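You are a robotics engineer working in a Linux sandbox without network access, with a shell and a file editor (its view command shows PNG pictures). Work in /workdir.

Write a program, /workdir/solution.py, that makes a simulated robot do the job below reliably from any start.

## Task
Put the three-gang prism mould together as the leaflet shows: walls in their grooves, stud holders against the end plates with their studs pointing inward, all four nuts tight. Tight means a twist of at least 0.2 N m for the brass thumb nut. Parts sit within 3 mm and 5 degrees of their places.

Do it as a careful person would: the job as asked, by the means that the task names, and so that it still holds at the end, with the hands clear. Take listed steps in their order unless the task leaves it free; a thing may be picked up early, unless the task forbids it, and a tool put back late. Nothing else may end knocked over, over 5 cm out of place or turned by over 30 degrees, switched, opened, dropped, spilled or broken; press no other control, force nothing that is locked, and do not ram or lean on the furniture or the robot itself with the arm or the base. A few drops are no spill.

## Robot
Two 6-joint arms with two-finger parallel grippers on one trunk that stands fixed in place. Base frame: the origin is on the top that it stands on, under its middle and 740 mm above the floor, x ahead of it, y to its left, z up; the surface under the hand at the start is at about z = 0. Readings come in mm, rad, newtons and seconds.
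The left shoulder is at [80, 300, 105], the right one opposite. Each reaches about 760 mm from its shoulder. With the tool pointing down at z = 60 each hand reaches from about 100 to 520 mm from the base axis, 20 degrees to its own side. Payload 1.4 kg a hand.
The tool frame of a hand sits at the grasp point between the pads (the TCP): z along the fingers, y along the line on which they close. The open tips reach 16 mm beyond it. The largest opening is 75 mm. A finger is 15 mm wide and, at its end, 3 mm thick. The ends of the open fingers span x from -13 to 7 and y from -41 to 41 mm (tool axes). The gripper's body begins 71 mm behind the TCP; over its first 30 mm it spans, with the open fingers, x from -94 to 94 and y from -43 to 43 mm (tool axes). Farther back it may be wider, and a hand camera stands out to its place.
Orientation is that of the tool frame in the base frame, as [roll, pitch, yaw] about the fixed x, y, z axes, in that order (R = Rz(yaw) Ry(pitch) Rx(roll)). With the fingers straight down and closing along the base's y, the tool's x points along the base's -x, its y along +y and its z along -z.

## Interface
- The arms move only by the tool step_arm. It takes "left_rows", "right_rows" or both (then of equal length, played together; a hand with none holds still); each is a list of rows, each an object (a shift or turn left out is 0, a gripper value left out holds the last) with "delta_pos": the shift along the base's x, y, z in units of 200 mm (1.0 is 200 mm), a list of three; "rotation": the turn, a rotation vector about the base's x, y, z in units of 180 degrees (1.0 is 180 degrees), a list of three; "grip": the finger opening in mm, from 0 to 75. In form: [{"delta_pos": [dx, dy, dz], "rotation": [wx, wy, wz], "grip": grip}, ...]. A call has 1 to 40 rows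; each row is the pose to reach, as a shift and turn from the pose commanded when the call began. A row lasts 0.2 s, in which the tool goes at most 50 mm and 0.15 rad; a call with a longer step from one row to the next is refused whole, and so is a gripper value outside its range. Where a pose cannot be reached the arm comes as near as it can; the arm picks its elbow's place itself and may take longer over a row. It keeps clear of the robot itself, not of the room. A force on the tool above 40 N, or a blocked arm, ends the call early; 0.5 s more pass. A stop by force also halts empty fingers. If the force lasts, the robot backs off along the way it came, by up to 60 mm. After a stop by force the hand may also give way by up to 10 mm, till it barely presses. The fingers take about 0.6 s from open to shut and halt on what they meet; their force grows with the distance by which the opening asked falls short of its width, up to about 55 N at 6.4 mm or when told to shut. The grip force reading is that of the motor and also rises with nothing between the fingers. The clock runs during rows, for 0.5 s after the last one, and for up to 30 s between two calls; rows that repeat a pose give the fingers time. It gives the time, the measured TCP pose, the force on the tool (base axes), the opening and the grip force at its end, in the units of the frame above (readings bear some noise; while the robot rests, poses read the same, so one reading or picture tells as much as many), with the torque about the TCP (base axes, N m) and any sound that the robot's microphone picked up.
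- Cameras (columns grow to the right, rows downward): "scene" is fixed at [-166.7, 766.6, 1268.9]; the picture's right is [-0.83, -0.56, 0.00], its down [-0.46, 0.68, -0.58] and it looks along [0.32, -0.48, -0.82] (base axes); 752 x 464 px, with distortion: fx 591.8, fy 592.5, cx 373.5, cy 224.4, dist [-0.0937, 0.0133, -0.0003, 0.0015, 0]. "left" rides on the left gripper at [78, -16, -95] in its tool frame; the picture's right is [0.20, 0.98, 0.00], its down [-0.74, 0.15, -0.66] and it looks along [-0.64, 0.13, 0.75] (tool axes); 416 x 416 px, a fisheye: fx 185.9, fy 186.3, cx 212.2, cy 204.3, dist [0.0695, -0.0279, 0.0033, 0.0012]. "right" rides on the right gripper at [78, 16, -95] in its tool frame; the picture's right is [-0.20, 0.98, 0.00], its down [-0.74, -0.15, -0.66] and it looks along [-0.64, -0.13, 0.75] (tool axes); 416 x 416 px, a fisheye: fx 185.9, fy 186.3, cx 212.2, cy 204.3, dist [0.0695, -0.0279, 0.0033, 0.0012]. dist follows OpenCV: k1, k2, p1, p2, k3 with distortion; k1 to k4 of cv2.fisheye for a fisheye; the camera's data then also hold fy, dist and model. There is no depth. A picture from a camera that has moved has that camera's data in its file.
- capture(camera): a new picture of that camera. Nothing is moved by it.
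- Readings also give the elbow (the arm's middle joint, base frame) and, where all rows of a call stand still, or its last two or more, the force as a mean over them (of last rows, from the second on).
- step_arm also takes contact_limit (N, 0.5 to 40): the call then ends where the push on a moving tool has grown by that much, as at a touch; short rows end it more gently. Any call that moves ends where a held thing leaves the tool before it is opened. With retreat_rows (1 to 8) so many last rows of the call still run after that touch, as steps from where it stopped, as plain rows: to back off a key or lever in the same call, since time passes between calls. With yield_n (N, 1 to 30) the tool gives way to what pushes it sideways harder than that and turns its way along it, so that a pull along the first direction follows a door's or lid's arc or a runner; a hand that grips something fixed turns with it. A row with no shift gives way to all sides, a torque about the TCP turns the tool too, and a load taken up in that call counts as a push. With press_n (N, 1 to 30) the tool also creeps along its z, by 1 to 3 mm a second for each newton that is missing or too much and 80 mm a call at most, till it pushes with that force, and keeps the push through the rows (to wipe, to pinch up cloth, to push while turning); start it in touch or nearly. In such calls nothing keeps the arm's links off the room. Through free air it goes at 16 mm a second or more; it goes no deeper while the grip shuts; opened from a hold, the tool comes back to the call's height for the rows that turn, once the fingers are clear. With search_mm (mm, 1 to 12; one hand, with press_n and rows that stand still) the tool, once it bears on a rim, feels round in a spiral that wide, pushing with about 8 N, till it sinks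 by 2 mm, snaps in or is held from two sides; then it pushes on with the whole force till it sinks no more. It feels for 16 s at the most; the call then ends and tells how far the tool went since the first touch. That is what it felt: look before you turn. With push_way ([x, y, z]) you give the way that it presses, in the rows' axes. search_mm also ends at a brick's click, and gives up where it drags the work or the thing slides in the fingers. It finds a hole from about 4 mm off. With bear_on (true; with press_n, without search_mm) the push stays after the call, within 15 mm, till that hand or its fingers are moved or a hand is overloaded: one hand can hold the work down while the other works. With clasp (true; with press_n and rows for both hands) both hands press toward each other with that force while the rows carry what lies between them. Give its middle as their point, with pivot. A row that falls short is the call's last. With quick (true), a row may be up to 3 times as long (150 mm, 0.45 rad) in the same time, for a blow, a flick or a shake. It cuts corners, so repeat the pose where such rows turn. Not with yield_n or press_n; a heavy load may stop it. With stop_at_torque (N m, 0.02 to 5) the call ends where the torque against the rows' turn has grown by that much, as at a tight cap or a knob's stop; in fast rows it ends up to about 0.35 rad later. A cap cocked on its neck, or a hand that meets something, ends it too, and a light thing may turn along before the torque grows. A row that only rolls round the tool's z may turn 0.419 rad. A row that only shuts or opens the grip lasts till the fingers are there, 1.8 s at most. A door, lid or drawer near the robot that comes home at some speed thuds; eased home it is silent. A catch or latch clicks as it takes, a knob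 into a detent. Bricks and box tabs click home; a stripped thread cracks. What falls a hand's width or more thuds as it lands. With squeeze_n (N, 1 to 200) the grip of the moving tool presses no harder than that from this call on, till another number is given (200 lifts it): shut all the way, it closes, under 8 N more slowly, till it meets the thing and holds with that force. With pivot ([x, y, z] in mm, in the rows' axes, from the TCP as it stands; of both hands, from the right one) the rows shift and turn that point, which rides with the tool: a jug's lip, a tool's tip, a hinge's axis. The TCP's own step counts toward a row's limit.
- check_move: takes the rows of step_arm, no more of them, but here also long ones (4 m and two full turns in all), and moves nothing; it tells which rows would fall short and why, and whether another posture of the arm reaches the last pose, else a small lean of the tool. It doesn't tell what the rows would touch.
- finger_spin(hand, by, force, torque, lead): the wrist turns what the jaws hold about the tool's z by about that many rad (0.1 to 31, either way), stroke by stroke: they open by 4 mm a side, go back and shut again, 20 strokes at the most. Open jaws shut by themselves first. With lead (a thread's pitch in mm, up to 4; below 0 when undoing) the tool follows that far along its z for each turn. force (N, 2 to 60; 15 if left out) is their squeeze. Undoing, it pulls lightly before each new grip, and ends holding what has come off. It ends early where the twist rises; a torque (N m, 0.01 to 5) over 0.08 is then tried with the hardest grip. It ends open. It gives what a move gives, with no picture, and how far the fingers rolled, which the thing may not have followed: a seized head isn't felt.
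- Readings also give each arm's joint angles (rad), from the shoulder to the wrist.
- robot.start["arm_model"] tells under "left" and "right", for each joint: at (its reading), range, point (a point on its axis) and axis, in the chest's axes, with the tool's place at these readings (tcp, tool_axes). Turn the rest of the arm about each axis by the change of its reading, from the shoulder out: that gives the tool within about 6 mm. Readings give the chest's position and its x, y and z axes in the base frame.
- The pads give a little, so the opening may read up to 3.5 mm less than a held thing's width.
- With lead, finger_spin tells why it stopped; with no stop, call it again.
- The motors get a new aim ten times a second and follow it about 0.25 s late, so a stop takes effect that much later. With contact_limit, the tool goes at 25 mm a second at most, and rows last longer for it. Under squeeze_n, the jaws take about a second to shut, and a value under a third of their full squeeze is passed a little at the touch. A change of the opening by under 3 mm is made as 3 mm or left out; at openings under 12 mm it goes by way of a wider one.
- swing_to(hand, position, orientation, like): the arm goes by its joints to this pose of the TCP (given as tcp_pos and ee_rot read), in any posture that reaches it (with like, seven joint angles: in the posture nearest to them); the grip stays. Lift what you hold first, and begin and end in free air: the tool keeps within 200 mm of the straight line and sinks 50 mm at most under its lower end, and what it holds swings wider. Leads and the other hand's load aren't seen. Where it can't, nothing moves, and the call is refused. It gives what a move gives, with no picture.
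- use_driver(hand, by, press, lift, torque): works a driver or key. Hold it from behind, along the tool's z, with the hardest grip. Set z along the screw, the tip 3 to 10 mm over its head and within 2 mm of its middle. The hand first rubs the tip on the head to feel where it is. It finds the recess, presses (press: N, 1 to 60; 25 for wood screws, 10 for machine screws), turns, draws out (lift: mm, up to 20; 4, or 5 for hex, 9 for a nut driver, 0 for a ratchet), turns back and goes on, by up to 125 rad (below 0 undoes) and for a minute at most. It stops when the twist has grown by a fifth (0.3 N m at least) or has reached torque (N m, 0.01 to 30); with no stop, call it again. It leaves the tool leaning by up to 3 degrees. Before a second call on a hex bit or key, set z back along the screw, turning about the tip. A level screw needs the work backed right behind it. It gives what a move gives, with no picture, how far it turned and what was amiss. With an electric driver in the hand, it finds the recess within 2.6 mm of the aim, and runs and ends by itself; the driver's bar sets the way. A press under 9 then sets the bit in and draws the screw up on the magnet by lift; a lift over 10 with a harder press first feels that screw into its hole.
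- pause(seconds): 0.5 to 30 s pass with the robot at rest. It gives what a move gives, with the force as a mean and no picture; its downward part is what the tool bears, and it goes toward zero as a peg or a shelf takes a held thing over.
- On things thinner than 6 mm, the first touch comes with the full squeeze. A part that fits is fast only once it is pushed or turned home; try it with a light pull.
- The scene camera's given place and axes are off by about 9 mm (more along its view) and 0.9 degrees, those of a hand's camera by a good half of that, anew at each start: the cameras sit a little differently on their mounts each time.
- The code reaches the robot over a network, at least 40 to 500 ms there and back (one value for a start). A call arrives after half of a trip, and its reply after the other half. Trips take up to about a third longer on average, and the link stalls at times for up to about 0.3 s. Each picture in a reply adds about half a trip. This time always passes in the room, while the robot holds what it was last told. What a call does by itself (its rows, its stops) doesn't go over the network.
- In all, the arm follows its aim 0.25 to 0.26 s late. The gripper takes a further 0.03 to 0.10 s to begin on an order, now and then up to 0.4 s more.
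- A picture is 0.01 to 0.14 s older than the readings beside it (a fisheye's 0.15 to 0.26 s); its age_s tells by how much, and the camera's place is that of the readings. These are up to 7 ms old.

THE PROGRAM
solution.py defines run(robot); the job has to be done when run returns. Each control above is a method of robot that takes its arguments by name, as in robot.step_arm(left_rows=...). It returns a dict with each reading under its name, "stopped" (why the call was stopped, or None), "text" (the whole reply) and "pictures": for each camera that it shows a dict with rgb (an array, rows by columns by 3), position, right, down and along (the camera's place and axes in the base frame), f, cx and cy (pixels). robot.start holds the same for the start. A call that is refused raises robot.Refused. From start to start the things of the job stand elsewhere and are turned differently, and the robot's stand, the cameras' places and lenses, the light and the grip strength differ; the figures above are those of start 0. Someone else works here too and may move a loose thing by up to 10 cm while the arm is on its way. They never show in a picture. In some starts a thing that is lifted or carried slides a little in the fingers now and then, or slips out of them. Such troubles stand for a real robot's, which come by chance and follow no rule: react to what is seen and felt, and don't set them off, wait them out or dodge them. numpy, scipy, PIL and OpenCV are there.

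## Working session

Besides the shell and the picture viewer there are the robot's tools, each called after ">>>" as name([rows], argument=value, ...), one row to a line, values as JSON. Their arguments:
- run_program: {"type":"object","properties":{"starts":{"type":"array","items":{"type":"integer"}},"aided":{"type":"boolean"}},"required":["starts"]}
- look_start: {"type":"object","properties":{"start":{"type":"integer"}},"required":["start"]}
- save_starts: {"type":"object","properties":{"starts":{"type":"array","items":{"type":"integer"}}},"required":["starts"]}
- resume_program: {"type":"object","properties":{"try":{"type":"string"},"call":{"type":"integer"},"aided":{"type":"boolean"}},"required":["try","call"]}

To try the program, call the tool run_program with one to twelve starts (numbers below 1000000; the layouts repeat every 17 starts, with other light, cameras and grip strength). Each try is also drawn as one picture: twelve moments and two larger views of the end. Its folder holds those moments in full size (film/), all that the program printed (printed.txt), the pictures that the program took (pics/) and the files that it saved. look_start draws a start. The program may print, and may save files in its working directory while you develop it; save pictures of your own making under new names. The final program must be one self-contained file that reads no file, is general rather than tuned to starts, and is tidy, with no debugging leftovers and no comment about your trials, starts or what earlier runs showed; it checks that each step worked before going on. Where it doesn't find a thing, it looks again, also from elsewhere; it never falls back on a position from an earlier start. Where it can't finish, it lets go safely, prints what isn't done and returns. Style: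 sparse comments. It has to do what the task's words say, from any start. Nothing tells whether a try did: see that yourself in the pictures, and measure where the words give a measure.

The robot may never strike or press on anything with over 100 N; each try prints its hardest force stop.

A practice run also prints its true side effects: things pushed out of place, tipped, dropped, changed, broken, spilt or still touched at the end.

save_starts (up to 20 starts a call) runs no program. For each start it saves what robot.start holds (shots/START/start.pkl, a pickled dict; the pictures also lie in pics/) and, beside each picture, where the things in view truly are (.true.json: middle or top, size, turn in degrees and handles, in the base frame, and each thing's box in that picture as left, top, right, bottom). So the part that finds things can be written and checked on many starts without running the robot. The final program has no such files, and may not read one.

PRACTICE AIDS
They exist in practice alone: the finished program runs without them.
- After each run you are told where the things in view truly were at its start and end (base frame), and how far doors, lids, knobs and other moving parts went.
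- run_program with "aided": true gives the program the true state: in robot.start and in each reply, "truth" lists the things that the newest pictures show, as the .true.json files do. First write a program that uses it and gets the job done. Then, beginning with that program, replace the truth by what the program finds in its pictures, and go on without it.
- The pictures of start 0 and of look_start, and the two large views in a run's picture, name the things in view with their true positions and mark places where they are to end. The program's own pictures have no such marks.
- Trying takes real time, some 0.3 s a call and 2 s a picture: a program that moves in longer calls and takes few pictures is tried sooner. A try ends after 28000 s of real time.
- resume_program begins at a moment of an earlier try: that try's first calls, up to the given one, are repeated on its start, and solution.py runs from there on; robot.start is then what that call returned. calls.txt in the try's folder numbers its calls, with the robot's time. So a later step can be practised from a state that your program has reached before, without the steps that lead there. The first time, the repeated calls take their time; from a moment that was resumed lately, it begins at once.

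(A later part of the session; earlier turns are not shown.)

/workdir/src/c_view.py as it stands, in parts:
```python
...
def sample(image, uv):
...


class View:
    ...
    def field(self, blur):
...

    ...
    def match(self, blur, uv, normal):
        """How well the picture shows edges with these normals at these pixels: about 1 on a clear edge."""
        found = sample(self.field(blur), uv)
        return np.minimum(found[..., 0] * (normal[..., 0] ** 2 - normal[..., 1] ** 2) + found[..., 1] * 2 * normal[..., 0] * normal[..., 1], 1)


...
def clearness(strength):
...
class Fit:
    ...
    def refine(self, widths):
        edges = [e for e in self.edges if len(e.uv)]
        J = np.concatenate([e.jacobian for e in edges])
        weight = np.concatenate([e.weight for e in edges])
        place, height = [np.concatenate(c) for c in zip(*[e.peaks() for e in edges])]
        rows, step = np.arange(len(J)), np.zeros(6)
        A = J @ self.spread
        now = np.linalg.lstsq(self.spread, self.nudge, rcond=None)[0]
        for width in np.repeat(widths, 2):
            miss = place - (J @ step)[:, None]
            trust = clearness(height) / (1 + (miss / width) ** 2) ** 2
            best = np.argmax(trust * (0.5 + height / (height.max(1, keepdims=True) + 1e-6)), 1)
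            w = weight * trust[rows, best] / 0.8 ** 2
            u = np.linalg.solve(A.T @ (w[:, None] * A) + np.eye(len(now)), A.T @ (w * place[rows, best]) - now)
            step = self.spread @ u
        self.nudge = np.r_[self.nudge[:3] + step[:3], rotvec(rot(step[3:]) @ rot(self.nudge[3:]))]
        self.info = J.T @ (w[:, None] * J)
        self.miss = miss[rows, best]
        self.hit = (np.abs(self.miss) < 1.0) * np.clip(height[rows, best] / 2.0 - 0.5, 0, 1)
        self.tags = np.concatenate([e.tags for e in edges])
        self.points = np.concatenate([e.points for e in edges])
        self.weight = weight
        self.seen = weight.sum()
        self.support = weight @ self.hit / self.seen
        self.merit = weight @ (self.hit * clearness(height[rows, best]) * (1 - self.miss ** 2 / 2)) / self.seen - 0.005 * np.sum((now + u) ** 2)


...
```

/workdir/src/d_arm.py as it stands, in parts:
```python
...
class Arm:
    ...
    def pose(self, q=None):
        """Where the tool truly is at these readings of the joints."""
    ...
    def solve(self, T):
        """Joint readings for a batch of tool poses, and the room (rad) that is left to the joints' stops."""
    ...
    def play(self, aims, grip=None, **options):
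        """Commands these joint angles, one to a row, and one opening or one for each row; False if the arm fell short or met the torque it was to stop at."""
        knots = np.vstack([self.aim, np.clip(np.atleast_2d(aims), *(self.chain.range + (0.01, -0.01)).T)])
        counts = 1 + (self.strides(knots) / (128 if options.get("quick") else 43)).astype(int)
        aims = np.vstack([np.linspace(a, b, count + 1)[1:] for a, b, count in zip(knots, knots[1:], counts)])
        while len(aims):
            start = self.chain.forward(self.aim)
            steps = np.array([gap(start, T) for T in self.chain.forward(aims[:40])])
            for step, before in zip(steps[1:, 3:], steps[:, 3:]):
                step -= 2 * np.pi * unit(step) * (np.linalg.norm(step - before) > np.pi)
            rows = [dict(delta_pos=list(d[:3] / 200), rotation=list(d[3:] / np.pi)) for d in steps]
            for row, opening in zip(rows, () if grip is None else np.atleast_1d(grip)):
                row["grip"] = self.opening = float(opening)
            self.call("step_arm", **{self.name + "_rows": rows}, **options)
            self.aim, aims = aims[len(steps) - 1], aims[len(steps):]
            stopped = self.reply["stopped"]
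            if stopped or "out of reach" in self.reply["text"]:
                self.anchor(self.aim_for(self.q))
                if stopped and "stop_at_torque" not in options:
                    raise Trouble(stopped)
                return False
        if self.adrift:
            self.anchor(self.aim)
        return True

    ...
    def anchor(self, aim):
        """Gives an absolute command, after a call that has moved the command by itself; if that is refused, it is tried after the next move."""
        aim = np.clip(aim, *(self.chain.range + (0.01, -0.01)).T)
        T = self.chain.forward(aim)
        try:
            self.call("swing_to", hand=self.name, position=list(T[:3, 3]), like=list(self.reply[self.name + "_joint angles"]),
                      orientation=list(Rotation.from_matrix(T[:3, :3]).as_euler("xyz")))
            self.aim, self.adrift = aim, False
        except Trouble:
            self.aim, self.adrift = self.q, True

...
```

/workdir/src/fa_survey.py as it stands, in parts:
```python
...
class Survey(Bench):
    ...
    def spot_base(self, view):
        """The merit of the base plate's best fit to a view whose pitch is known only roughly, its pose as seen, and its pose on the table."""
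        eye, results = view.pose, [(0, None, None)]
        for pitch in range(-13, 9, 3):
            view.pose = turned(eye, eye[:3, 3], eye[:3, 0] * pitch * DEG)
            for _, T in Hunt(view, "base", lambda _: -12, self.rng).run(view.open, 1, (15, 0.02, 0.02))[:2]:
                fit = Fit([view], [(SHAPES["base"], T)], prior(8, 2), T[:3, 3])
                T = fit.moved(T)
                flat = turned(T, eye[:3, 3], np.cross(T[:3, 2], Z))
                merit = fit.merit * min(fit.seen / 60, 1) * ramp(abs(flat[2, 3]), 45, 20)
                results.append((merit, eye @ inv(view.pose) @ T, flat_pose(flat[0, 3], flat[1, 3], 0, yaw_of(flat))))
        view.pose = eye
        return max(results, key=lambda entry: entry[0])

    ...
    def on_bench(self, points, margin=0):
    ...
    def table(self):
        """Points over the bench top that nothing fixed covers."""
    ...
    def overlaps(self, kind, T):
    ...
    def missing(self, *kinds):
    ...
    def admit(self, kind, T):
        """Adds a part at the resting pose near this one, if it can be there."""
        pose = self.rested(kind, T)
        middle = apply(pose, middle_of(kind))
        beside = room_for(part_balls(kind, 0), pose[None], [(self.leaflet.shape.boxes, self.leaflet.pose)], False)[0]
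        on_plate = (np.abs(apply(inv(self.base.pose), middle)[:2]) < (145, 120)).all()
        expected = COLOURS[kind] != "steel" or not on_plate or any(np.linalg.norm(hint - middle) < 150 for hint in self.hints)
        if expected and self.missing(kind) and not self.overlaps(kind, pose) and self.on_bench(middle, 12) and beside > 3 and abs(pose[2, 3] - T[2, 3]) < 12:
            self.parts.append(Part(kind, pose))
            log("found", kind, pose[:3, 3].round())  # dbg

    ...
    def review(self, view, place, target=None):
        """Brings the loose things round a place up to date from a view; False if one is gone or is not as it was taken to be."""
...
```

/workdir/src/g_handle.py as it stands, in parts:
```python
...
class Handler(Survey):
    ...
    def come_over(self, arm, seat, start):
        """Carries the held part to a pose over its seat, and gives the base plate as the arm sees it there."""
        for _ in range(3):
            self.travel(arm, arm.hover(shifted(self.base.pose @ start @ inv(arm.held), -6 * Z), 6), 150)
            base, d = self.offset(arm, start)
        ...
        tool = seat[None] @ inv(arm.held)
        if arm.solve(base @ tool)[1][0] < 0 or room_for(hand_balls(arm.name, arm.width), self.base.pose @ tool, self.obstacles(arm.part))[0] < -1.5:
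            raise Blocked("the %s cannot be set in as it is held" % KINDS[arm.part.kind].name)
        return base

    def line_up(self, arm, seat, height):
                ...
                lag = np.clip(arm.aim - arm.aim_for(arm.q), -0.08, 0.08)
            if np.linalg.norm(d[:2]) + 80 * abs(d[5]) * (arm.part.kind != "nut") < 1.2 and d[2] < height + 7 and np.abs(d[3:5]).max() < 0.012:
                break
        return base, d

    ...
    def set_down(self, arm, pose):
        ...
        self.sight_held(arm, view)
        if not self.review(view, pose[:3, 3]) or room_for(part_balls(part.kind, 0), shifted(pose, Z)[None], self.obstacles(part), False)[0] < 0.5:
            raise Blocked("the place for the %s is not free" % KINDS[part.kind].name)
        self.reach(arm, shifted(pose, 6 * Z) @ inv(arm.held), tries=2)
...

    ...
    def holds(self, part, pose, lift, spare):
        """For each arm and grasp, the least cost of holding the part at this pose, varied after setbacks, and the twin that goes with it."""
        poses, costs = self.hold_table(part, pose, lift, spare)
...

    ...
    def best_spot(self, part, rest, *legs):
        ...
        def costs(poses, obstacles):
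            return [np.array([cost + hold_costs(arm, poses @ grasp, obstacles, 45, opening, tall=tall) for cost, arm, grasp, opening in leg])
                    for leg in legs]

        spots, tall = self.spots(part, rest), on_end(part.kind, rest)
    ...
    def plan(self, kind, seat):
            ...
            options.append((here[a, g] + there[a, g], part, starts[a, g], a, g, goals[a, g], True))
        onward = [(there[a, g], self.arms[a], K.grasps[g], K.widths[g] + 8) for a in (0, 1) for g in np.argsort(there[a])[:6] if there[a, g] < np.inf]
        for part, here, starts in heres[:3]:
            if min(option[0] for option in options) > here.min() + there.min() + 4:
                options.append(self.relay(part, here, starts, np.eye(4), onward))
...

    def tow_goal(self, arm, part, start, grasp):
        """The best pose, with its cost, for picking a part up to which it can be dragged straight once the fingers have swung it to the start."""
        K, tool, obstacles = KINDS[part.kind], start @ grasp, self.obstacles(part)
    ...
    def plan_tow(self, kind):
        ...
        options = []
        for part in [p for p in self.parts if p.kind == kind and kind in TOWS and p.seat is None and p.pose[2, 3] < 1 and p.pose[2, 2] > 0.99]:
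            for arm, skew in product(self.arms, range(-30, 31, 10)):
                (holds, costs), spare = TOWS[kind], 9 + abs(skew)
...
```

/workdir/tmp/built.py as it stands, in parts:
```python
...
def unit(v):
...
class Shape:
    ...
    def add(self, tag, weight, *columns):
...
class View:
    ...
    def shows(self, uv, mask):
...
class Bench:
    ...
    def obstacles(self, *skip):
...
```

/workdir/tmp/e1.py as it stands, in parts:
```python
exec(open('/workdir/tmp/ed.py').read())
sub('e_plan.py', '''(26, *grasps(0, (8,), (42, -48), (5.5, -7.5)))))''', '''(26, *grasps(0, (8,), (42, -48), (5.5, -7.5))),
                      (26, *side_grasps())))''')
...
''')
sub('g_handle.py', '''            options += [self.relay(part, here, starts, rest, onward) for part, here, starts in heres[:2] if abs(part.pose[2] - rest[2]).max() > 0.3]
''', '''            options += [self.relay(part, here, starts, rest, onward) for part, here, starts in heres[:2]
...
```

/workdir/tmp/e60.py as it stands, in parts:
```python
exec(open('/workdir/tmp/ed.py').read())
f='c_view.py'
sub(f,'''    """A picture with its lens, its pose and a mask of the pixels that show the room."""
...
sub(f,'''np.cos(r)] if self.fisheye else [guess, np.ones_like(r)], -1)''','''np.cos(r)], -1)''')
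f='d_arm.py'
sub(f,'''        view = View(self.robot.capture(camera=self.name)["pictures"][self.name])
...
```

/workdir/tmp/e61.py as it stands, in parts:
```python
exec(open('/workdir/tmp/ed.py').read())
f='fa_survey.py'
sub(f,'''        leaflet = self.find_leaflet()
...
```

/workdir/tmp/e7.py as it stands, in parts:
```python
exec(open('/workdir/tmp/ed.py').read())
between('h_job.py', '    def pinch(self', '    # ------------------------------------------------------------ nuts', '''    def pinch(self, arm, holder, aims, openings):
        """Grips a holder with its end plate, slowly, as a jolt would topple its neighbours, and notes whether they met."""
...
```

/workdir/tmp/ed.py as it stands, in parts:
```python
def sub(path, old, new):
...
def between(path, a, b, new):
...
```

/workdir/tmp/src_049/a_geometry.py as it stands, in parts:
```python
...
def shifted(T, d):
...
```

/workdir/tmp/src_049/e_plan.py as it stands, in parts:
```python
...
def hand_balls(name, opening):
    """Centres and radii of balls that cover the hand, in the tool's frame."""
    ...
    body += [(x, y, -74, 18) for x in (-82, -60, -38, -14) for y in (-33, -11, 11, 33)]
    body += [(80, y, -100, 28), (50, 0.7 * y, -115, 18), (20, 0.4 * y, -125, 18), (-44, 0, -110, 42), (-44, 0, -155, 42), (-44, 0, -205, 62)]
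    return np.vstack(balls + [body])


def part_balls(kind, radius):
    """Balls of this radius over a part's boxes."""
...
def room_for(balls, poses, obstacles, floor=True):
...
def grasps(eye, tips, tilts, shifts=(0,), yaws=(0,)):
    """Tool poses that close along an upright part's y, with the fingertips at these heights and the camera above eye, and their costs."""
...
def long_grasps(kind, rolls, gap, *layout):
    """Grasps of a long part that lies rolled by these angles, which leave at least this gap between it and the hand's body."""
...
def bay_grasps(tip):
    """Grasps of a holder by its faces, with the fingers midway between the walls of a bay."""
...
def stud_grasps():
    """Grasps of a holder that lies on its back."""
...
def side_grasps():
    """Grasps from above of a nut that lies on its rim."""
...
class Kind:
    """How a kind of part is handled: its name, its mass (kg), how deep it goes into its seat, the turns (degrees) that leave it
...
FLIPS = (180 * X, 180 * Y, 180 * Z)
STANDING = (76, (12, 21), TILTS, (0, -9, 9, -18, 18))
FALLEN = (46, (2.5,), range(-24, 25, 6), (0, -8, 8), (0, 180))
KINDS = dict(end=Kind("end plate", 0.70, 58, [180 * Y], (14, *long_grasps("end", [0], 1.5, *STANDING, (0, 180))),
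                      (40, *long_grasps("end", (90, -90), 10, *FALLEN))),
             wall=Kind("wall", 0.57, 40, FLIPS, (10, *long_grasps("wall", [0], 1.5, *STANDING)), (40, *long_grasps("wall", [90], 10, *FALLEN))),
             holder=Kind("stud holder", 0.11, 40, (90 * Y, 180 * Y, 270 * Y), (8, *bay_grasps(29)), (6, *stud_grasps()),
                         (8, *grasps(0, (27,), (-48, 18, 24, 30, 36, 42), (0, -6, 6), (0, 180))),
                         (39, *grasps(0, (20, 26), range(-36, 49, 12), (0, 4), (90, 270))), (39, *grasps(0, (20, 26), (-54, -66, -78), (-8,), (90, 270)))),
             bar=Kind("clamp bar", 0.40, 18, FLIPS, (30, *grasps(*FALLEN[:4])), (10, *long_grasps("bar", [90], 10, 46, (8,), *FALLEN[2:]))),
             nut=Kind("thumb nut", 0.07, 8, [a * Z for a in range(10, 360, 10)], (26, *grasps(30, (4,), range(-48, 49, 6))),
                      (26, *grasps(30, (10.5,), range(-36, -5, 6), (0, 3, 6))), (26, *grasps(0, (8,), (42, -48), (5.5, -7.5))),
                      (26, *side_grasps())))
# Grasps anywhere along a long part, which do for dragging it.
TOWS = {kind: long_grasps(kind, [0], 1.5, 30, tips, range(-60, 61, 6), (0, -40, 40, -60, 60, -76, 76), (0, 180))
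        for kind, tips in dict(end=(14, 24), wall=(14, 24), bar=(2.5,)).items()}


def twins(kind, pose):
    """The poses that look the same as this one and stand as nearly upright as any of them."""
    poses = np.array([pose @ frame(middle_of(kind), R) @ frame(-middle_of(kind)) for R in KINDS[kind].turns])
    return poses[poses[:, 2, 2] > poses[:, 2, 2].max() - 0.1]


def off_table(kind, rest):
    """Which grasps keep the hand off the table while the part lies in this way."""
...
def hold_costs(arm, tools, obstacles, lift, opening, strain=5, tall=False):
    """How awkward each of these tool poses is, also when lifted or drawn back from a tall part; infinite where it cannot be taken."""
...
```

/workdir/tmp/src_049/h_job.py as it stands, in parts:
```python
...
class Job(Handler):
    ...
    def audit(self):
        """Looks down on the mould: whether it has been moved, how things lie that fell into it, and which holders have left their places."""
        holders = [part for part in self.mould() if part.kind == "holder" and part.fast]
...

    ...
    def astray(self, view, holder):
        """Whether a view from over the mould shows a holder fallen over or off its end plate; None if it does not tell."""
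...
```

```bash
cd /workdir; cp -r src tmp/src_051; cat > tmp/e62.py <<'E'
exec(open('/workdir/tmp/ed.py').read())
f='c_view.py'
sub(f,'''        found = sample(self.field(blur), uv)
        return np.minimum(found[..., 0] * (normal[..., 0] ** 2 - normal[..., 1] ** 2) + found[..., 1] * 2 * normal[..., 0] * normal[..., 1], 1)
''','''        found, a, b = sample(self.field(blur), uv), normal[..., 0], normal[..., 1]
        return np.minimum(found[..., 0] * (a * a - b * b) + found[..., 1] * 2 * a * b, 1)
''')
sub(f,'''        self.miss = miss[rows, best]
        self.hit = (np.abs(self.miss) < 1.0) * np.clip(height[rows, best] / 2.0 - 0.5, 0, 1)
''','''        self.miss, height = miss[rows, best], height[rows, best]
        self.hit = (np.abs(self.miss) < 1.0) * np.clip(height / 2.0 - 0.5, 0, 1)
''')
sub(f,'clearness(height[rows, best]) * (1 - self.miss','clearness(height) * (1 - self.miss')
f='d_arm.py'
sub(f,'''"""Commands these joint angles, one to a row, and one opening or one for each row; False if the arm fell short or met the torque it was to stop at."""''',
 '''"""Commands these joint angles and openings, row by row; False if the arm fell short or met the torque it was to stop at."""''')
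sub(f,'''"""Gives an absolute command, after a call that has moved the command by itself; if that is refused, it is tried after the next move."""''',
 '''"""Gives an absolute command after a call that has moved the command by itself; if refused, again after the next move."""''')
f='e_plan.py'
sub(f,'''    body += [(80, y, -100, 28), (50, 0.7 * y, -115, 18), (20, 0.4 * y, -125, 18), (-44, 0, -110, 42), (-44, 0, -155, 42), (-44, 0, -205, 62)]
''','''    body += [(80, y, -100, 28), (50, 0.7 * y, -115, 18), (20, 0.4 * y, -125, 18)]
    body += [(-44, 0, -110, 42), (-44, 0, -155, 42), (-44, 0, -205, 62)]
''')
between(f,'KINDS = dict(end=','# Grasps anywhere along','''KINDS = dict(
    end=Kind("end plate", 0.70, 58, [180 * Y],
             (14, *long_grasps("end", [0], 1.5, *STANDING, (0, 180))),
             (40, *long_grasps("end", (90, -90), 10, *FALLEN))),
    wall=Kind("wall", 0.57, 40, FLIPS,
              (10, *long_grasps("wall", [0], 1.5, *STANDING)),
              (40, *long_grasps("wall", [90], 10, *FALLEN))),
    holder=Kind("stud holder", 0.11, 40, (90 * Y, 180 * Y, 270 * Y),
                (8, *bay_grasps(29)),
                (6, *stud_grasps()),
                (8, *grasps(0, (27,), (-48, 18, 24, 30, 36, 42), (0, -6, 6), (0, 180))),
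                (39, *grasps(0, (20, 26), range(-36, 49, 12), (0, 4), (90, 270))),
                (39, *grasps(0, (20, 26), (-54, -66, -78), (-8,), (90, 270)))),
    bar=Kind("clamp bar", 0.40, 18, FLIPS,
             (30, *grasps(*FALLEN[:4])),
             (10, *long_grasps("bar", [90], 10, 46, (8,), *FALLEN[2:]))),
    nut=Kind("thumb nut", 0.07, 8, [a * Z for a in range(10, 360, 10)],
             (26, *grasps(30, (4,), range(-48, 49, 6))),
             (26, *grasps(30, (10.5,), range(-36, -5, 6), (0, 3, 6))),
             (26, *grasps(0, (8,), (42, -48), (5.5, -7.5))),
             (26, *side_grasps())))
''')
f='fa_survey.py'
sub(f,'''"""The merit of the base plate's best fit to a view whose pitch is known only roughly, its pose as seen, and its pose on the table."""''',
 '''"""The base plate's best fit to a view whose pitch is known only roughly: its merit, its pose as seen and as on the table."""''')
sub(f,'''        if expected and self.missing(kind) and not self.overlaps(kind, pose) and self.on_bench(middle, 12) and beside > 3 and abs(pose[2, 3] - T[2, 3]) < 12:
''','''        possible = self.on_bench(middle, 12) and beside > 3 and abs(pose[2, 3] - T[2, 3]) < 12
        if expected and possible and self.missing(kind) and not self.overlaps(kind, pose):
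''')
f='g_handle.py'
sub(f,'''        if arm.solve(base @ tool)[1][0] < 0 or room_for(hand_balls(arm.name, arm.width), self.base.pose @ tool, self.obstacles(arm.part))[0] < -1.5:
''','''        room = room_for(hand_balls(arm.name, arm.width), self.base.pose @ tool, self.obstacles(arm.part))[0]
        if room < -1.5 or arm.solve(base @ tool)[1][0] < 0:
''')
sub(f,'''            if np.linalg.norm(d[:2]) + 80 * abs(d[5]) * (arm.part.kind != "nut") < 1.2 and d[2] < height + 7 and np.abs(d[3:5]).max() < 0.012:
''','''            aside = np.linalg.norm(d[:2]) + 80 * abs(d[5]) * (arm.part.kind != "nut")
            if aside < 1.2 and d[2] < height + 7 and np.abs(d[3:5]).max() < 0.012:
''')
sub(f,'''        if not self.review(view, pose[:3, 3]) or room_for(part_balls(part.kind, 0), shifted(pose, Z)[None], self.obstacles(part), False)[0] < 0.5:
''','''        same = self.review(view, pose[:3, 3])
        if not same or room_for(part_balls(part.kind, 0), shifted(pose, Z)[None], self.obstacles(part), False)[0] < 0.5:
''')
sub(f,'''"""For each arm and grasp, the least cost of holding the part at this pose, varied after setbacks, and the twin that goes with it."""''',
 '''"""For each arm and grasp, the least cost of holding the part at this pose, varied after setbacks, and the twin to hold."""''')
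sub(f,'''            return [np.array([cost + hold_costs(arm, poses @ grasp, obstacles, 45, opening, tall=tall) for cost, arm, grasp, opening in leg])
                    for leg in legs]
''','''            return [np.array([cost + hold_costs(arm, poses @ grasp, obstacles, 45, opening, tall=tall)
                              for cost, arm, grasp, opening in leg]) for leg in legs]
''')
sub(f,'''        onward = [(there[a, g], self.arms[a], K.grasps[g], K.widths[g] + 8) for a in (0, 1) for g in np.argsort(there[a])[:6] if there[a, g] < np.inf]
''','''        onward = [(there[a, g], self.arms[a], K.grasps[g], K.widths[g] + 8)
                  for a in (0, 1) for g in np.argsort(there[a])[:6] if there[a, g] < np.inf]
''')
sub(f,'''"""The best pose, with its cost, for picking a part up to which it can be dragged straight once the fingers have swung it to the start."""''',
 '''"""The cost and pose of the best place for picking a part up that it can be dragged to straight from the start."""''')
sub(f,'''        for part in [p for p in self.parts if p.kind == kind and kind in TOWS and p.seat is None and p.pose[2, 3] < 1 and p.pose[2, 2] > 0.99]:
''','''        loose = [p for p in self.parts if p.kind == kind and kind in TOWS and p.seat is None]
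        for part in [p for p in loose if p.pose[2, 3] < 1 and p.pose[2, 2] > 0.99]:
''')
f='h_job.py'
sub(f,'''"""Looks down on the mould: whether it has been moved, how things lie that fell into it, and which holders have left their places."""''',
 '''"""Looks down on the mould: whether it has moved, how things lie that fell into it, and which holders are astray."""''')
E
python3 tmp/e62.py; cat src/cc_hunt.py; cat src/b_shapes.py; sed -n 40,200p src/a_geometry.py
```

```text
# ---------------------------------------------------------------- looking for parts all over a picture

COLOURS = dict(base="steel", end="steel", wall="steel", holder="brass", nut="brass", bar="blue", rack="wood", leaflet="white")
COUNTS = dict(rack=1, end=2, wall=4, holder=6, bar=2, nut=4)
# Turns about its x (degrees) in which a part can lie on a flat top, the usual one first.
RESTS = dict(base=(0,), rack=(0,), leaflet=(60,), end=(0, 90, -90), wall=(0, 90), bar=(0, 90), holder=(0, 90, -48), nut=(0, 90))


def middle_of(kind):
    return np.array((0, 0, SHAPES[kind].boxes[0, 1, 2] / 2))


def corners_of(kind):
    return np.array([c for box in SHAPES[kind].boxes for c in product(*box.T)])


def tinted(kind, T):
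    """For a batch of poses, points that show the part's own colour: steel mirrors the table on all but its upper face."""
    shape, middle = SHAPES[kind], middle_of(kind)
    points = 0.65 * (shape.samples[np.linspace(0, len(shape.samples) - 1, 24).astype(int), 0] - middle)
    if kind in ("end", "wall"):
        up = T[..., None, 2, :3]
        points = np.where(np.abs(up) == np.abs(up).max(-1, keepdims=True), np.sign(up) * (90, 5, HEIGHT / 2), points * (1.3, 0.5, 1))
    return apply(T, middle + points)


def rivals(kind, T):
    """The kinds and poses that look much like this one."""
    centre = frame(middle_of(kind))
    flips = [T, T @ centre @ frame(turn=Z * np.pi) @ inv(centre)]
    if kind in ("end", "wall"):
        return [("wall", T)] + [("end", flip) for flip in flips]
    return [(kind, flip) for flip in flips[:2 if kind == "holder" and abs(T[2, 1]) < 0.4 else 1]]


def hidden(points, view, things):
    """Which points these things hide from the view."""
    return np.any([blocked(apply(inv(T), points), apply(inv(T), view.pose[:3, 3]), shape.boxes) for shape, T in things]
                  + [np.zeros(len(points), bool)], 0)


def share(view, material, points, covers, unseen=1.0):
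    """How far those of the points that are in sight show this material."""
    points = points[view.sees(points) & ~hidden(points, view, covers)]
    return sample(view.colour(material), view.pixels(points)).mean() if len(points) > 1 else unseen


def blot(view, mask, centres, radii):
    """Clears from the mask what these balls cover."""
    P = apply(inv(view.pose), centres)
    distance = np.linalg.norm(P, axis=1)
    for uv, radius, far, ahead in zip(view.project(P), np.broadcast_to(radii, len(P)), distance, P[:, 2] > 0):
        if ahead and far > 1.3 * radius:
            cv2.circle(mask, tuple(int(c) for c in uv), int(1.05 * view.focal[0] * np.arcsin(radius / far) + 1), 0, -1)
    return mask


class Hunt:
    """Searches one view for the poses of one kind of part. A state is x, y, lift, yaw, pitch and roll of the part's middle."""

    def __init__(self, view, kind, floor, rng):
        self.view, self.kind, self.floor, self.rng = view, kind, floor, rng
        shape, self.middle = SHAPES[kind], middle_of(kind)
        picks = np.searchsorted(np.cumsum(shape.weights), (np.arange(90) + 0.5) / 90 * shape.weights.sum())
        self.samples = shape.samples[picks].astype(np.float32)
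        self.corners = shape.samples[:, 0][ConvexHull(shape.samples[:, 0]).vertices] - self.middle
        self.corners = np.vstack([self.corners] + [rod[1] - self.middle for rod in shape.rods])
        self.size = np.linalg.norm(self.corners, axis=1).max()
        self.colour = view.colour(COLOURS[kind])

    def poses(self, states):
        x, y, lift, yaw, pitch, roll = states.T
        T = np.tile(np.eye(4), (len(states), 1, 1))
        T[:, :3, :3] = axis_turns(Z, yaw) @ axis_turns(Y, pitch) @ axis_turns(X, roll)
        z = self.floor(states[:, :2]) + np.abs(lift) - (T[:, 2, :3] @ self.corners.T).min(1)
        T[:, :3, 3] = np.c_[x, y, z] - T[:, :3, :3] @ self.middle
        return T

    def score(self, states, blur):
        view = self.view
        T = self.poses(states)
        M = (inv(view.pose) @ T).astype(np.float32)
        P = apply(M, self.samples[:, 0])
        tangent, face, other = [self.samples[:, i] @ np.swapaxes(M[:, :3, :3], 1, 2) for i in (1, 2, 3)]
        sight, uv = -unit(P), view.project(P)
        along = view.project(P + tangent) - uv
        weight = np.clip(np.maximum(np.sum(face * sight, -1), np.sum(other * sight, -1)) / 0.3, 0, 1)
        weight *= np.minimum(np.linalg.norm(along, axis=-1) * np.linalg.norm(P, axis=-1) / view.focal[0], 1) * np.where(face @ view.pose[2, :3] < -0.5, 0.4, 1)
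        seen = view.shows(uv, view.open)
        edges = np.sum(weight * seen * view.match(blur, uv, unit(along)[..., ::-1] * (1, -1)), 1) / (np.sum(weight * (0.4 + 0.6 * seen), 1) + 1)
        uv = view.pixels(tinted(self.kind, T))
        seen = view.shows(uv, view.open)
        colour = np.sum(seen * sample(cv2.GaussianBlur(self.colour, (0, 0), blur / 2), uv), 1) / np.sum(0.4 + 0.6 * seen, 1)
        return (edges + 0.15) * (0.25 + colour)

    def seeds(self, count, fresh, rests, wobble):
        """Random states under pixels of the part's colour."""
        view, rng = self.view, self.rng
        chance = self.colour * fresh
        chance = (chance / (cv2.blur(self.colour, (31, 31)) + 0.05) if self.size < 100 else chance).ravel().astype(float)
        if chance.sum() < 5:
            return np.zeros((0, 6))
        v, u = np.unravel_index(rng.choice(len(chance), count, p=chance / chance.sum()), fresh.shape)
        states = np.zeros((count, 6))
        states[:, 3] = rng.uniform(-np.pi, np.pi, count)
        states[:, [2, 4, 5]] = rng.normal(size=(count, 3)) * wobble
        states[:, 5] += rng.choice(RESTS[self.kind][:rests], count) * DEG
        rays, eye = view.rays(np.c_[u, v]) @ view.pose[:3, :3].T, view.pose[:3, 3]
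        under = lambda z: (eye + rays * ((z - eye[2]) / np.minimum(rays[:, 2], -0.01))[:, None])[:, :2]
        states[:, :2] = under(20)
        height = tinted(self.kind, self.poses(states))[np.arange(count), rng.integers(0, 24, count), 2]
        states[:, :2] = under(height if self.size < 100 else apply(self.poses(states), self.middle)[:, 2])
        if self.kind == "leaflet":
            states[:, 3] = np.arctan2(states[:, 1], states[:, 0]) - np.pi / 2 + rng.normal(0, 0.3, count)
        ahead, aside = (220, 330) if self.kind == "base" else (420, 400) if self.kind == "leaflet" else (600, 800)
        return states[(rays[:, 2] < -0.1) & (np.abs(states[:, 0] - 360) < ahead) & (np.abs(states[:, 1]) < aside)]

    def best(self, states, scores, count, apart):
        """The best states, no two of them alike."""
        order = np.argsort(-scores)[:12 * count]
        marks = apply(self.poses(states[order]), [self.middle, self.middle + self.size * X, self.middle + self.size * Z / 3])
        free, kept = np.ones(len(order), bool), []
        while free.any() and len(kept) < count:
            i = np.argmax(free)
            kept.append(order[i])
            free &= np.linalg.norm(marks - marks[i], axis=-1).max(1) > apart
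        return states[kept], scores[kept]

    def run(self, fresh, rests=1, wobble=(0, 0, 0), count=2500):
        """Likely poses with their scores, in the first so many rests, give or take a wobble in lift, pitch and roll."""
        states = self.seeds(count, fresh, rests, wobble)
        if not len(states):
            return []
        pixel = np.median(np.linalg.norm(np.c_[states[:, :2], 0 * states[:, 0]] - self.view.pose[:3, 3], axis=1)) / self.view.focal[0]
        blurs = [b for b in (8.0, 4.0) if b * pixel < self.size / 6] + [2.5, 2.5, 1.5, 1.5, 1.2]
        free = np.r_[1, 1, wobble[0] / 10, 1.5 / self.size, np.sign(wobble[1:]) / (self.size, np.ptp(self.corners[:, 1:], axis=0).max() / 2)]
        scores = self.score(states, blurs[0])
        for blur, keep in zip(blurs, np.geomspace(50, 14, len(blurs)).astype(int)):
            states, _ = self.best(states, scores, keep, 0.5 * self.size)
            steps = self.rng.normal(size=(len(states), 20, 6)) * free * blur * pixel * np.linspace(0, 1.3, 20)[:, None]
            slide = self.rng.normal(size=steps.shape[:2]) * np.linspace(0, 0.03 * blur * self.size, 20)
            steps[..., :2] += slide[..., None] * np.c_[np.cos(states[:, 3]), np.sin(states[:, 3])][:, None]
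            tries = states[:, None] + steps
            scores = self.score(tries.reshape(-1, 6), blur).reshape(len(states), -1)
            states, scores = tries[np.arange(len(states)), scores.argmax(1)], scores.max(1)
        states, scores = self.best(states, scores, 12, 0.25 * self.size)
        return list(zip(scores, self.poses(states)))


# ---------------------------------------------------------------- shapes of the parts (mm)

PLATE, HEIGHT, BAR = 10.0, 40.0, 10.0
STUD_X, STUD_Y, STUD_TOP = 95.0, 50.0, 68.0
GROOVES = (-75.0, -25.0, 25.0, 75.0)
BAYS = (-50.0, 0.0, 50.0)


class Shape:
    """Edge samples for fitting to pictures, and boxes that stand for the solid."""

    def __init__(self, spacing=3.0):
        self.spacing = spacing
        self.samples = np.zeros((0, 4, 3))
        self.tags = np.zeros(0, "U8")
        self.weights = np.zeros(0)
        self.rods = []
        self.boxes = np.zeros((0, 2, 3))

    def add(self, tag, weight, *columns):
        rows = np.stack(np.broadcast_arrays(*columns), 1).astype(float)
        self.weights = np.r_[self.weights, [weight] * len(rows)]
        self.samples = np.concatenate([self.samples, rows])
        self.tags = np.concatenate([self.tags, [tag] * len(rows)])

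    def edge(self, a, b, face, other, tag):
        a, b = np.array(a, float), np.array(b, float)
        length = np.linalg.norm(b - a)
        n = max(1, int(round((length - 2) / self.spacing)))
        t = 0.5 + (np.arange(n) - (n - 1) / 2) * max(length - 2, 0) / n / length
        bevel = 0.15 * (face + other) * (tag != "finger")
        self.add(tag, np.clip(np.sqrt(20 / n), 0.5, 2), a + t[:, None] * (b - a) - bevel, unit(b - a), face, other)

    def ring(self, centre, radius, face, tag, outward=True):
        n = max(10, int(2 * np.pi * radius / self.spacing))
        u = unit(np.cross(face, (0.3, 0.5, 0.7)))
        radial = axis_turns(face, np.arange(n) * 2 * np.pi / n) @ u
        self.add(tag, 1 if outward else 2, centre + radius * radial, np.cross(face, radial), face, radial if outward else face)

    def prism(self, outline, low, high):
        """An upright prism over a counter-clockwise outline."""
        corners = np.c_[np.array(outline, float), np.zeros(len(outline))]
        along = unit(np.roll(corners, -1, 0) - corners)
        sides = np.cross(along, Z)
        for i, a in enumerate(corners):
            b = corners[(i + 1) % len(corners)]
            self.edge(a + high * Z, b + high * Z, Z, sides[i], "top")
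            self.edge(a + low * Z, b + low * Z, -Z, sides[i], "foot")
            if np.cross(along[i - 1], along[i])[2] > 0.9:
                self.edge(a + low * Z, a + high * Z, sides[i - 1], sides[i], "upright")

    def box(self, low, high):
        self.boxes = np.concatenate([self.boxes, [[low, high]]])

    def block(self, x, y, low, high):
        self.prism([(-x, -y), (x, -y), (x, y), (-x, y)], low, high)
        self.box((-x, -y, low), (x, y, high))

    def rod(self, a, b, radius, tag="rod"):
        self.rods.append((np.array(a, float), np.array(b, float), radius, tag))

    def edges_from(self, eye):
        """Points, tangents, tags and weights of the edges that face an eye given in the shape's frame."""
        P, tangent, face, other = np.moveaxis(self.samples, 1, 0)
        sight = unit(eye - P)
        facing = np.maximum(np.sum(face * sight, 1), np.sum(other * sight, 1))
        weights = self.weights * np.clip(facing / 0.3, 0, 1) * np.where(self.tags == "foot", 0.6, 1)
        parts = [[column[facing > 0.05] for column in (P, tangent, self.tags, weights)]]
        for a, b, radius, tag in self.rods:
            axis = unit(b - a)
            out = (eye - a) - axis * ((eye - a) @ axis)
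            c = radius / max(np.linalg.norm(out), radius * 1.001)
            n = max(2, int(np.linalg.norm(b - a) / self.spacing))
            line = a + ((np.arange(n) + 0.5) / n)[:, None] * (b - a)
            for s in (-1, 1):
                rim = radius * (c * unit(out) + s * np.sqrt(1 - c * c) * np.cross(axis, unit(out)))
                parts.append((line + rim, np.tile(axis, (n, 1)), np.array([tag] * n), np.full(n, min(1, 1.5 * np.sqrt(1 - c * c)))))
        return [np.concatenate(column) for column in zip(*parts)]


def rounded(x, y, radius):
    return [((x - radius) * sx + radius * np.cos(a), (y - radius) * sy + radius * np.sin(a))
            for k, (sx, sy) in enumerate([(1, 1), (-1, 1), (-1, -1), (1, -1)])
            for a in (k + np.linspace(0, 1, 4)) * np.pi / 2]


def make_shapes():
    """Every long part lies along its x; a part's origin is the middle of its foot."""
    base = Shape(4.0)
    base.prism(rounded(125, 100, 8), 0, PLATE)
    base.box((-123, -98, 0), (123, 98, PLATE))
    for x in (-STUD_X, STUD_X):
        for y in (-STUD_Y, STUD_Y):
            base.rod((x, y, PLATE + 1), (x, y, STUD_TOP - 2), 3.0)
            base.box((x - 2, y - 2, PLATE), (x + 2, y + 2, STUD_TOP))

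    end = Shape()
    notches = [c for g in GROOVES[::-1] for c in ((g + 5.5, 7), (g + 5.5, 3), (g - 5.5, 3), (g - 5.5, 7))]
    end.prism([(-88, -7), (88, -7), (88, 7)] + notches + [(-88, 7)], 0, HEIGHT)
    end.box((-88, -7, 0), (88, 3, HEIGHT))
    limits = [-88] + [g + s for g in GROOVES for s in (-5.5, 5.5)] + [88]
    for a, b in zip(limits[::2], limits[1::2]):
        end.box((a, 2, 0), (b, 7, HEIGHT))

    bar = Shape()
    bar.block(88, 15, 0, BAR)
    for x in (-STUD_Y, STUD_Y):
        end.ring(np.array((x, 0, HEIGHT)), 3.3, Z, "hole", outward=False)
        bar.ring(np.array((x, 0, BAR)), 3.3, Z, "hole", outward=False)

    wall = Shape()
    wall.block(91.5, 5, 0, HEIGHT)

    holder = Shape(2.0)
    holder.block(19.5, 4, 0, 39)
    holder.rod((0, 5, 19.5), (0, 18, 19.5), 3.0)
    holder.box((-2, 4, 17.5), (2, 19, 21.5))

    nut = Shape(2.0)
    nut.ring(16 * Z, 13, Z, "top")
    nut.ring(5.3 * Z, 13, -Z, "foot")
    nut.ring(16 * Z, 2.9, Z, "hole", outward=False)
    nut.rod(6 * Z, 15 * Z, 13, "upright")
    nut.box((-11.5, -5.5, 0), (11.5, 5.5, 16))
    nut.box((-5.5, -11.5, 0), (5.5, 11.5, 16))
    nut.box((-9, -9, 0), (9, 9, 16))

    rack = Shape(4.0)
    rack.block(64, 90, 0, 8)
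    for slot in (-60, 0, 60):
        for y in (slot - 7.5, slot + 7.5):
            rack.prism([(-60, y - 3), (60, y - 3), (60, y + 3), (-60, y + 3)], 8, 16)
            rack.box((-60, y - 3, 8), (60, y + 3, 16))

    leaflet = Shape(10.0)
    leaflet.block(210, 150, -3, 0)
    leaflet.box((-210, -150, -90), (210, 150, 0))
    leaflet.box((-210, -90, -175), (210, 30, 0))
    return dict(base=base, end=end, wall=wall, holder=holder, bar=bar, nut=nut, rack=rack, leaflet=leaflet)


SHAPES = make_shapes()
BARE_HOLDER = Shape()
BARE_HOLDER.box(*SHAPES["holder"].boxes[0])


def blocked(points, eye, boxes):
    """Which points the boxes hide from the eye."""
    d = (eye - points)[:, None]
    d = np.where(np.abs(d) < 1e-9, 1e-9, d)
    a = (boxes[:, 0] + 0.25 - points[:, None]) / d
    b = (boxes[:, 1] - 0.25 - points[:, None]) / d
    enter, leave = np.minimum(a, b).max(-1), np.maximum(a, b).min(-1)
    return ((enter < leave) & (leave > 0) & (enter < 1)).any(1)


# The hand, in the tool's frame. A finger's points are (x, thickness from its pad, z).
FINGER_OUTLINE = [(-46.6, 1.7, -30.6), (-16.8, 0, 4), (-5.1, 0, 16.4), (4.8, 0, 16.4),
                  (6.2, 2.1, 16.4), (6.2, 7.1, -11.3), (6.6, 23.1, -50.8)]
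FINGER_HULLS = [[(x, t, z) for x, z, thick in levels for t in (0, thick)] for levels in (
    [(6.5, 16.5, 2.3), (-5.2, 16.5, 2.3), (-17, 4, 4), (6.5, -11.3, 7.3), (-30, -11.3, 6)],
    [(6.5, -11.3, 7.3), (-30, -11.3, 6), (7, -51, 25), (7, -72, 25), (-68, -58, 20), (-68, -72, 20)])]
RAIL = [(x, y, z) for x in (-94, 4) for y in (-45, 45) for z in (-58, -95)]


def finger_points(points, side, opening):
    points = np.array(points, float)
    return np.c_[points[:, 0], side * (points[:, 1] + opening / 2), points[:, 2]]


def finger_shape(opening):
    shape = Shape(2.0)
    for side in (-1, 1):
        corners = finger_points(FINGER_OUTLINE, side, opening)
        for a, b in zip(corners, corners[1:]):
            shape.edge(a, b, X, X, "finger")
    return shape
    return frame((x, y, z), Z * yaw)


def inv(T):
    return frame(-T[:3, :3].T @ T[:3, 3], T[:3, :3].T)


def apply(T, points):
    """Points moved by a pose, or by each pose of a batch."""
    points = np.asarray(points, float)
    origin = T[..., :3, 3] if points.ndim == 1 or T.ndim == 2 else T[..., None, :3, 3]
    return points @ np.swapaxes(T[..., :3, :3], -1, -2) + origin


def shifted(T, d):
    T = np.array(T)
    T[..., :3, 3] += d
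    return T


def turned(T, point, vec):
    """T turned about a point."""
    return frame(point, vec) @ frame(-np.asarray(point, float)) @ T


def nudged(T, d):
    """T shifted by d[:3] and turned about its own origin by d[3:], in the outer axes."""
    return frame(T[:3, 3] + d[:3], rot(d[3:]) @ T[:3, :3])


def gap(A, B):
    """The nudge that takes A to B."""
    return np.r_[B[:3, 3] - A[:3, 3], rotvec(B[:3, :3] @ A[:3, :3].T)]


def blend(A, B, t):
    return nudged(A, gap(A, B) * t)


def yaw_of(T):
    return np.arctan2(T[1, 0], T[0, 0])


def wrap(a, period=2 * np.pi):
    return (a + period / 2) % period - period / 2


def turn_angle(a, b, axis):
    """The angle about the axis that takes a towards b."""
    a = a - (a @ axis)[..., None] * axis
    b = b - (b @ axis)[..., None] * axis
    return np.arctan2(np.cross(a, b) @ axis, np.sum(a * b, -1))


def axis_turns(axis, angles):
    K = np.cross(np.eye(3), axis)
    a = np.asarray(angles)[..., None, None]
    return np.eye(3) + np.sin(a) * K + (1 - np.cos(a)) * (K @ K)


class Chain:
    """Kinematics of one arm: a turntable, three parallel pitch joints, a yaw and a roll joint."""

    def __init__(self, model, chest):
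        self.used = [i for i, a in enumerate(model["axis"]) if np.any(a)]
        pick = lambda key: np.array(model[key], float)[self.used]
        self.at, self.range = pick("at"), pick("range")
        self.axis = unit(pick("axis")) @ chest[:3, :3].T
        self.point = apply(chest, pick("point"))
        u, _, vt = np.linalg.svd(np.array(model["tool_axes"]).T)
        self.tool = chest @ frame(model["tcp"], u @ vt)
        a, p = self.axis, self.point
        self.wrist = p[5] + a[5] * ((p[4] - p[5]) @ a[5])
        self.straight = self.at[2] - turn_angle(p[2] - p[1], p[3] - p[2], a[1])

    def links(self, q):
        """The motion of each link from the model's posture; q may be a batch."""
        q = np.asarray(q, float)
        T = np.broadcast_to(np.eye(4), q.shape[:-1] + (4, 4))
        out = []
        for j in range(6):
            S = np.zeros_like(T)
            S[..., :3, :3] = axis_turns(self.axis[j], q[..., j] - self.at[j])
            S[..., :3, 3] = self.point[j] - S[..., :3, :3] @ self.point[j]
            S[..., 3, 3] = 1
            T = T @ S
            out.append(T)
        return out

    def forward(self, q):
        return self.links(q)[-1] @ self.tool

    def joints(self, q):
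        """Points on the joints' axes, and the axes."""
        links = self.links(q)
        points = [L[..., :3, :3] @ p + L[..., :3, 3] for L, p in zip(links, self.point)]
        axes = [L[..., :3, :3] @ a for L, a in zip(links, self.axis)]
        return np.stack(points, -2), np.stack(axes, -2)

    def jacobian(self, q):
        points, axes = self.joints(q)
        return np.vstack([np.cross(axes, self.forward(q)[:3, 3] - points).T, axes.T])

    def inverse(self, T):
        """Joint angles for a batch of poses, and the room left to full stretch (mm) and to the stops (rad)."""
        a, p = self.axis, self.point
        M = T @ inv(self.tool)
        R = M[..., :3, :3]
        wrist = R @ self.wrist + M[..., :3, 3]
        d1 = turn_angle(self.wrist - p[0], wrist - p[0], a[0])
        back = axis_turns(a[0], -d1)
        R = back @ R
        wrist = (back @ (wrist - p[0])[..., None])[..., 0] + p[0]
        roll = R @ a[5]
        side = np.sign(np.cross(a[4], a[5]) @ a[1])
        d5 = side * (np.arcsin(np.clip(roll @ a[1], -1, 1)) - np.arcsin(a[5] @ a[1]))
        R5 = axis_turns(a[4], d5)
        pitch = turn_angle(R5 @ a[5], roll, a[1])
        Rp = axis_turns(a[1], pitch)
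        d6 = turn_angle(a[4], np.swapaxes(Rp @ R5, -1, -2) @ R @ a[4], a[5])
        reach = wrist - Rp @ (self.wrist - p[3]) - p[1]
        upper, fore = p[2] - p[1], p[3] - p[2]
        l1, l2, r = np.linalg.norm(upper), np.linalg.norm(fore), np.linalg.norm(reach, axis=-1)
        bend0 = turn_angle(upper, fore, a[1])
        d3 = np.sign(bend0) * np.arccos(np.clip((r * r - l1 * l1 - l2 * l2) / (2 * l1 * l2), -1, 1)) - bend0
        d2 = turn_angle(upper + axis_turns(a[1], d3) @ fore, reach, a[1])
        q = self.at + np.stack([d1, d2, d3, pitch - d2 - d3, d5, d6], -1)
        middle = self.range.mean(1)
        q = middle + wrap(q - middle)
        return q, l1 + l2 - r, np.minimum(q - self.range[:, 0], self.range[:, 1] - q).min(-1)
```

```bash
cd /workdir; cat > tmp/e63.py <<'E'
exec(open('/workdir/tmp/ed.py').read())
f='cc_hunt.py'
sub(f,'''        weight *= np.minimum(np.linalg.norm(along, axis=-1) * np.linalg.norm(P, axis=-1) / view.focal[0], 1) * np.where(face @ view.pose[2, :3] < -0.5, 0.4, 1)
        seen = view.shows(uv, view.open)
        edges = np.sum(weight * seen * view.match(blur, uv, unit(along)[..., ::-1] * (1, -1)), 1) / (np.sum(weight * (0.4 + 0.6 * seen), 1) + 1)
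''','''        weight *= np.minimum(np.linalg.norm(along, axis=-1) * np.linalg.norm(P, axis=-1) / view.focal[0], 1)
        weight *= np.where(face @ view.pose[2, :3] < -0.5, 0.4, 1)
        seen, match = view.shows(uv, view.open), view.match(blur, uv, unit(along)[..., ::-1] * (1, -1))
        edges = np.sum(weight * seen * match, 1) / (np.sum(weight * (0.4 + 0.6 * seen), 1) + 1)
''')
sub(f,'''        free = np.r_[1, 1, wobble[0] / 10, 1.5 / self.size, np.sign(wobble[1:]) / (self.size, np.ptp(self.corners[:, 1:], axis=0).max() / 2)]
''','''        girth = np.ptp(self.corners[:, 1:], axis=0).max() / 2
        free = np.r_[1, 1, wobble[0] / 10, 1.5 / self.size, np.sign(wobble[1:]) / (self.size, girth)]
''')
E
python3 tmp/e63.py; python3 dev/build.py tmp/built.py; awk 'length>140{print FNR": "length": "$0}' tmp/built.py; cat > tmp/unused.py <<'E'
import ast,sys,collections
t=ast.parse(open(sys.argv[1]).read())
st=collections.Counter(); ld=collections.Counter(); defs=set(); names=collections.Counter()
for n in ast.walk(t):
    if isinstance(n,ast.Attribute): (st if isinstance(n.ctx,ast.Store) else ld)[n.attr]+=1
    if isinstance(n,(ast.FunctionDef,ast.ClassDef)): defs.add(n.name)
    if isinstance(n,ast.Name) and isinstance(n.ctx,ast.Load): names[n.id]+=1
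print('attrs never read',[a for a in st if not ld[a]])
print('defs never used',[d for d in defs if not ld[d] and not names[d]])
print('globals never used',[x.id for n in t.body if isinstance(n,ast.Assign) for tg in n.targets for x in ast.walk(tg) if isinstance(x,ast.Name) and not names[x.id]])
for f in ast.walk(t):
    if isinstance(f,ast.FunctionDef):
        s={n.id for n in ast.walk(f) if isinstance(n,ast.Name) and isinstance(n.ctx,ast.Store)}|{a.arg for a in f.args.args}
        l={n.id for n in ast.walk(f) if isinstance(n,ast.Name) and isinstance(n.ctx,ast.Load)}
        if s-l-{'_','self'}: print(f.name,s-l-{'_','self'})
import builtins
alld=defs|{n.id for n in ast.walk(t) if isinstance(n,ast.Name) and isinstance(n.ctx,ast.Store)}|{a.arg for n in ast.walk(t) if isinstance(n,ast.arguments) for a in n.args+n.kwonlyargs+[x for x in (n.vararg,n.kwarg) if x]}|{(a.asname or a.name) for n in ast.walk(t) if isinstance(n,(ast.Import,ast.ImportFrom)) for a in n.names}|{n.name for n in ast.walk(t) if isinstance(n,ast.ExceptHandler)}
print('undefined',[n for n in names if n not in alld and not hasattr(builtins,n)])
E
python3 tmp/unused.py tmp/built.py; grep -n "\.tags\|\.points\|\.miss\b\|\.hit\b\|\.stretch\b\|fit\.weight\|\.edges\b" tmp/built.py; grep -n "def draw_fit" -A14 dev/pre.py
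```

```text
attrs never read []
defs never used ['__init__']
globals never used []
undefined []
191:        self.tags = np.zeros(0, "U8")
200:        self.tags = np.concatenate([self.tags, [tag] * len(rows)])
243:        weights = self.weights * np.clip(facing / 0.3, 0, 1) * np.where(self.tags == "foot", 0.6, 1)
244:        parts = [[column[facing > 0.05] for column in (P, tangent, self.tags, weights)]]
495:        self.view, self.points, self.tags, self.uv, self.normal, self.stretch = view, P, tags, uv, normal, stretch
518:        beside = np.sum(d * d, -1) - across ** 2 < (2.2 * np.maximum(self.stretch, 0.5)[:, None]) ** 2
572:        self.edges = self.look()
573:        if sum(len(e.uv) for e in self.edges) < 8:
576:        for self.nudge in search(self.edges, spread, np.random.default_rng(0))[:seek] if seek else [self.nudge]:
585:            self.edges = self.look()
586:            if sum(len(e.uv) for e in self.edges) < 8:
596:        edges = [e for e in self.edges if len(e.uv)]
612:        self.miss, height = miss[rows, best], height[rows, best]
613:        self.hit = (np.abs(self.miss) < 1.0) * np.clip(height / 2.0 - 0.5, 0, 1)
614:        self.tags = np.concatenate([e.tags for e in edges])
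615:        self.points = np.concatenate([e.points for e in edges])
618:        self.support = weight @ self.hit / self.seen
619:        self.merit = weight @ (self.hit * clearness(height) * (1 - self.miss ** 2 / 2)) / self.seen - 0.005 * np.sum((now + u) ** 2)
```

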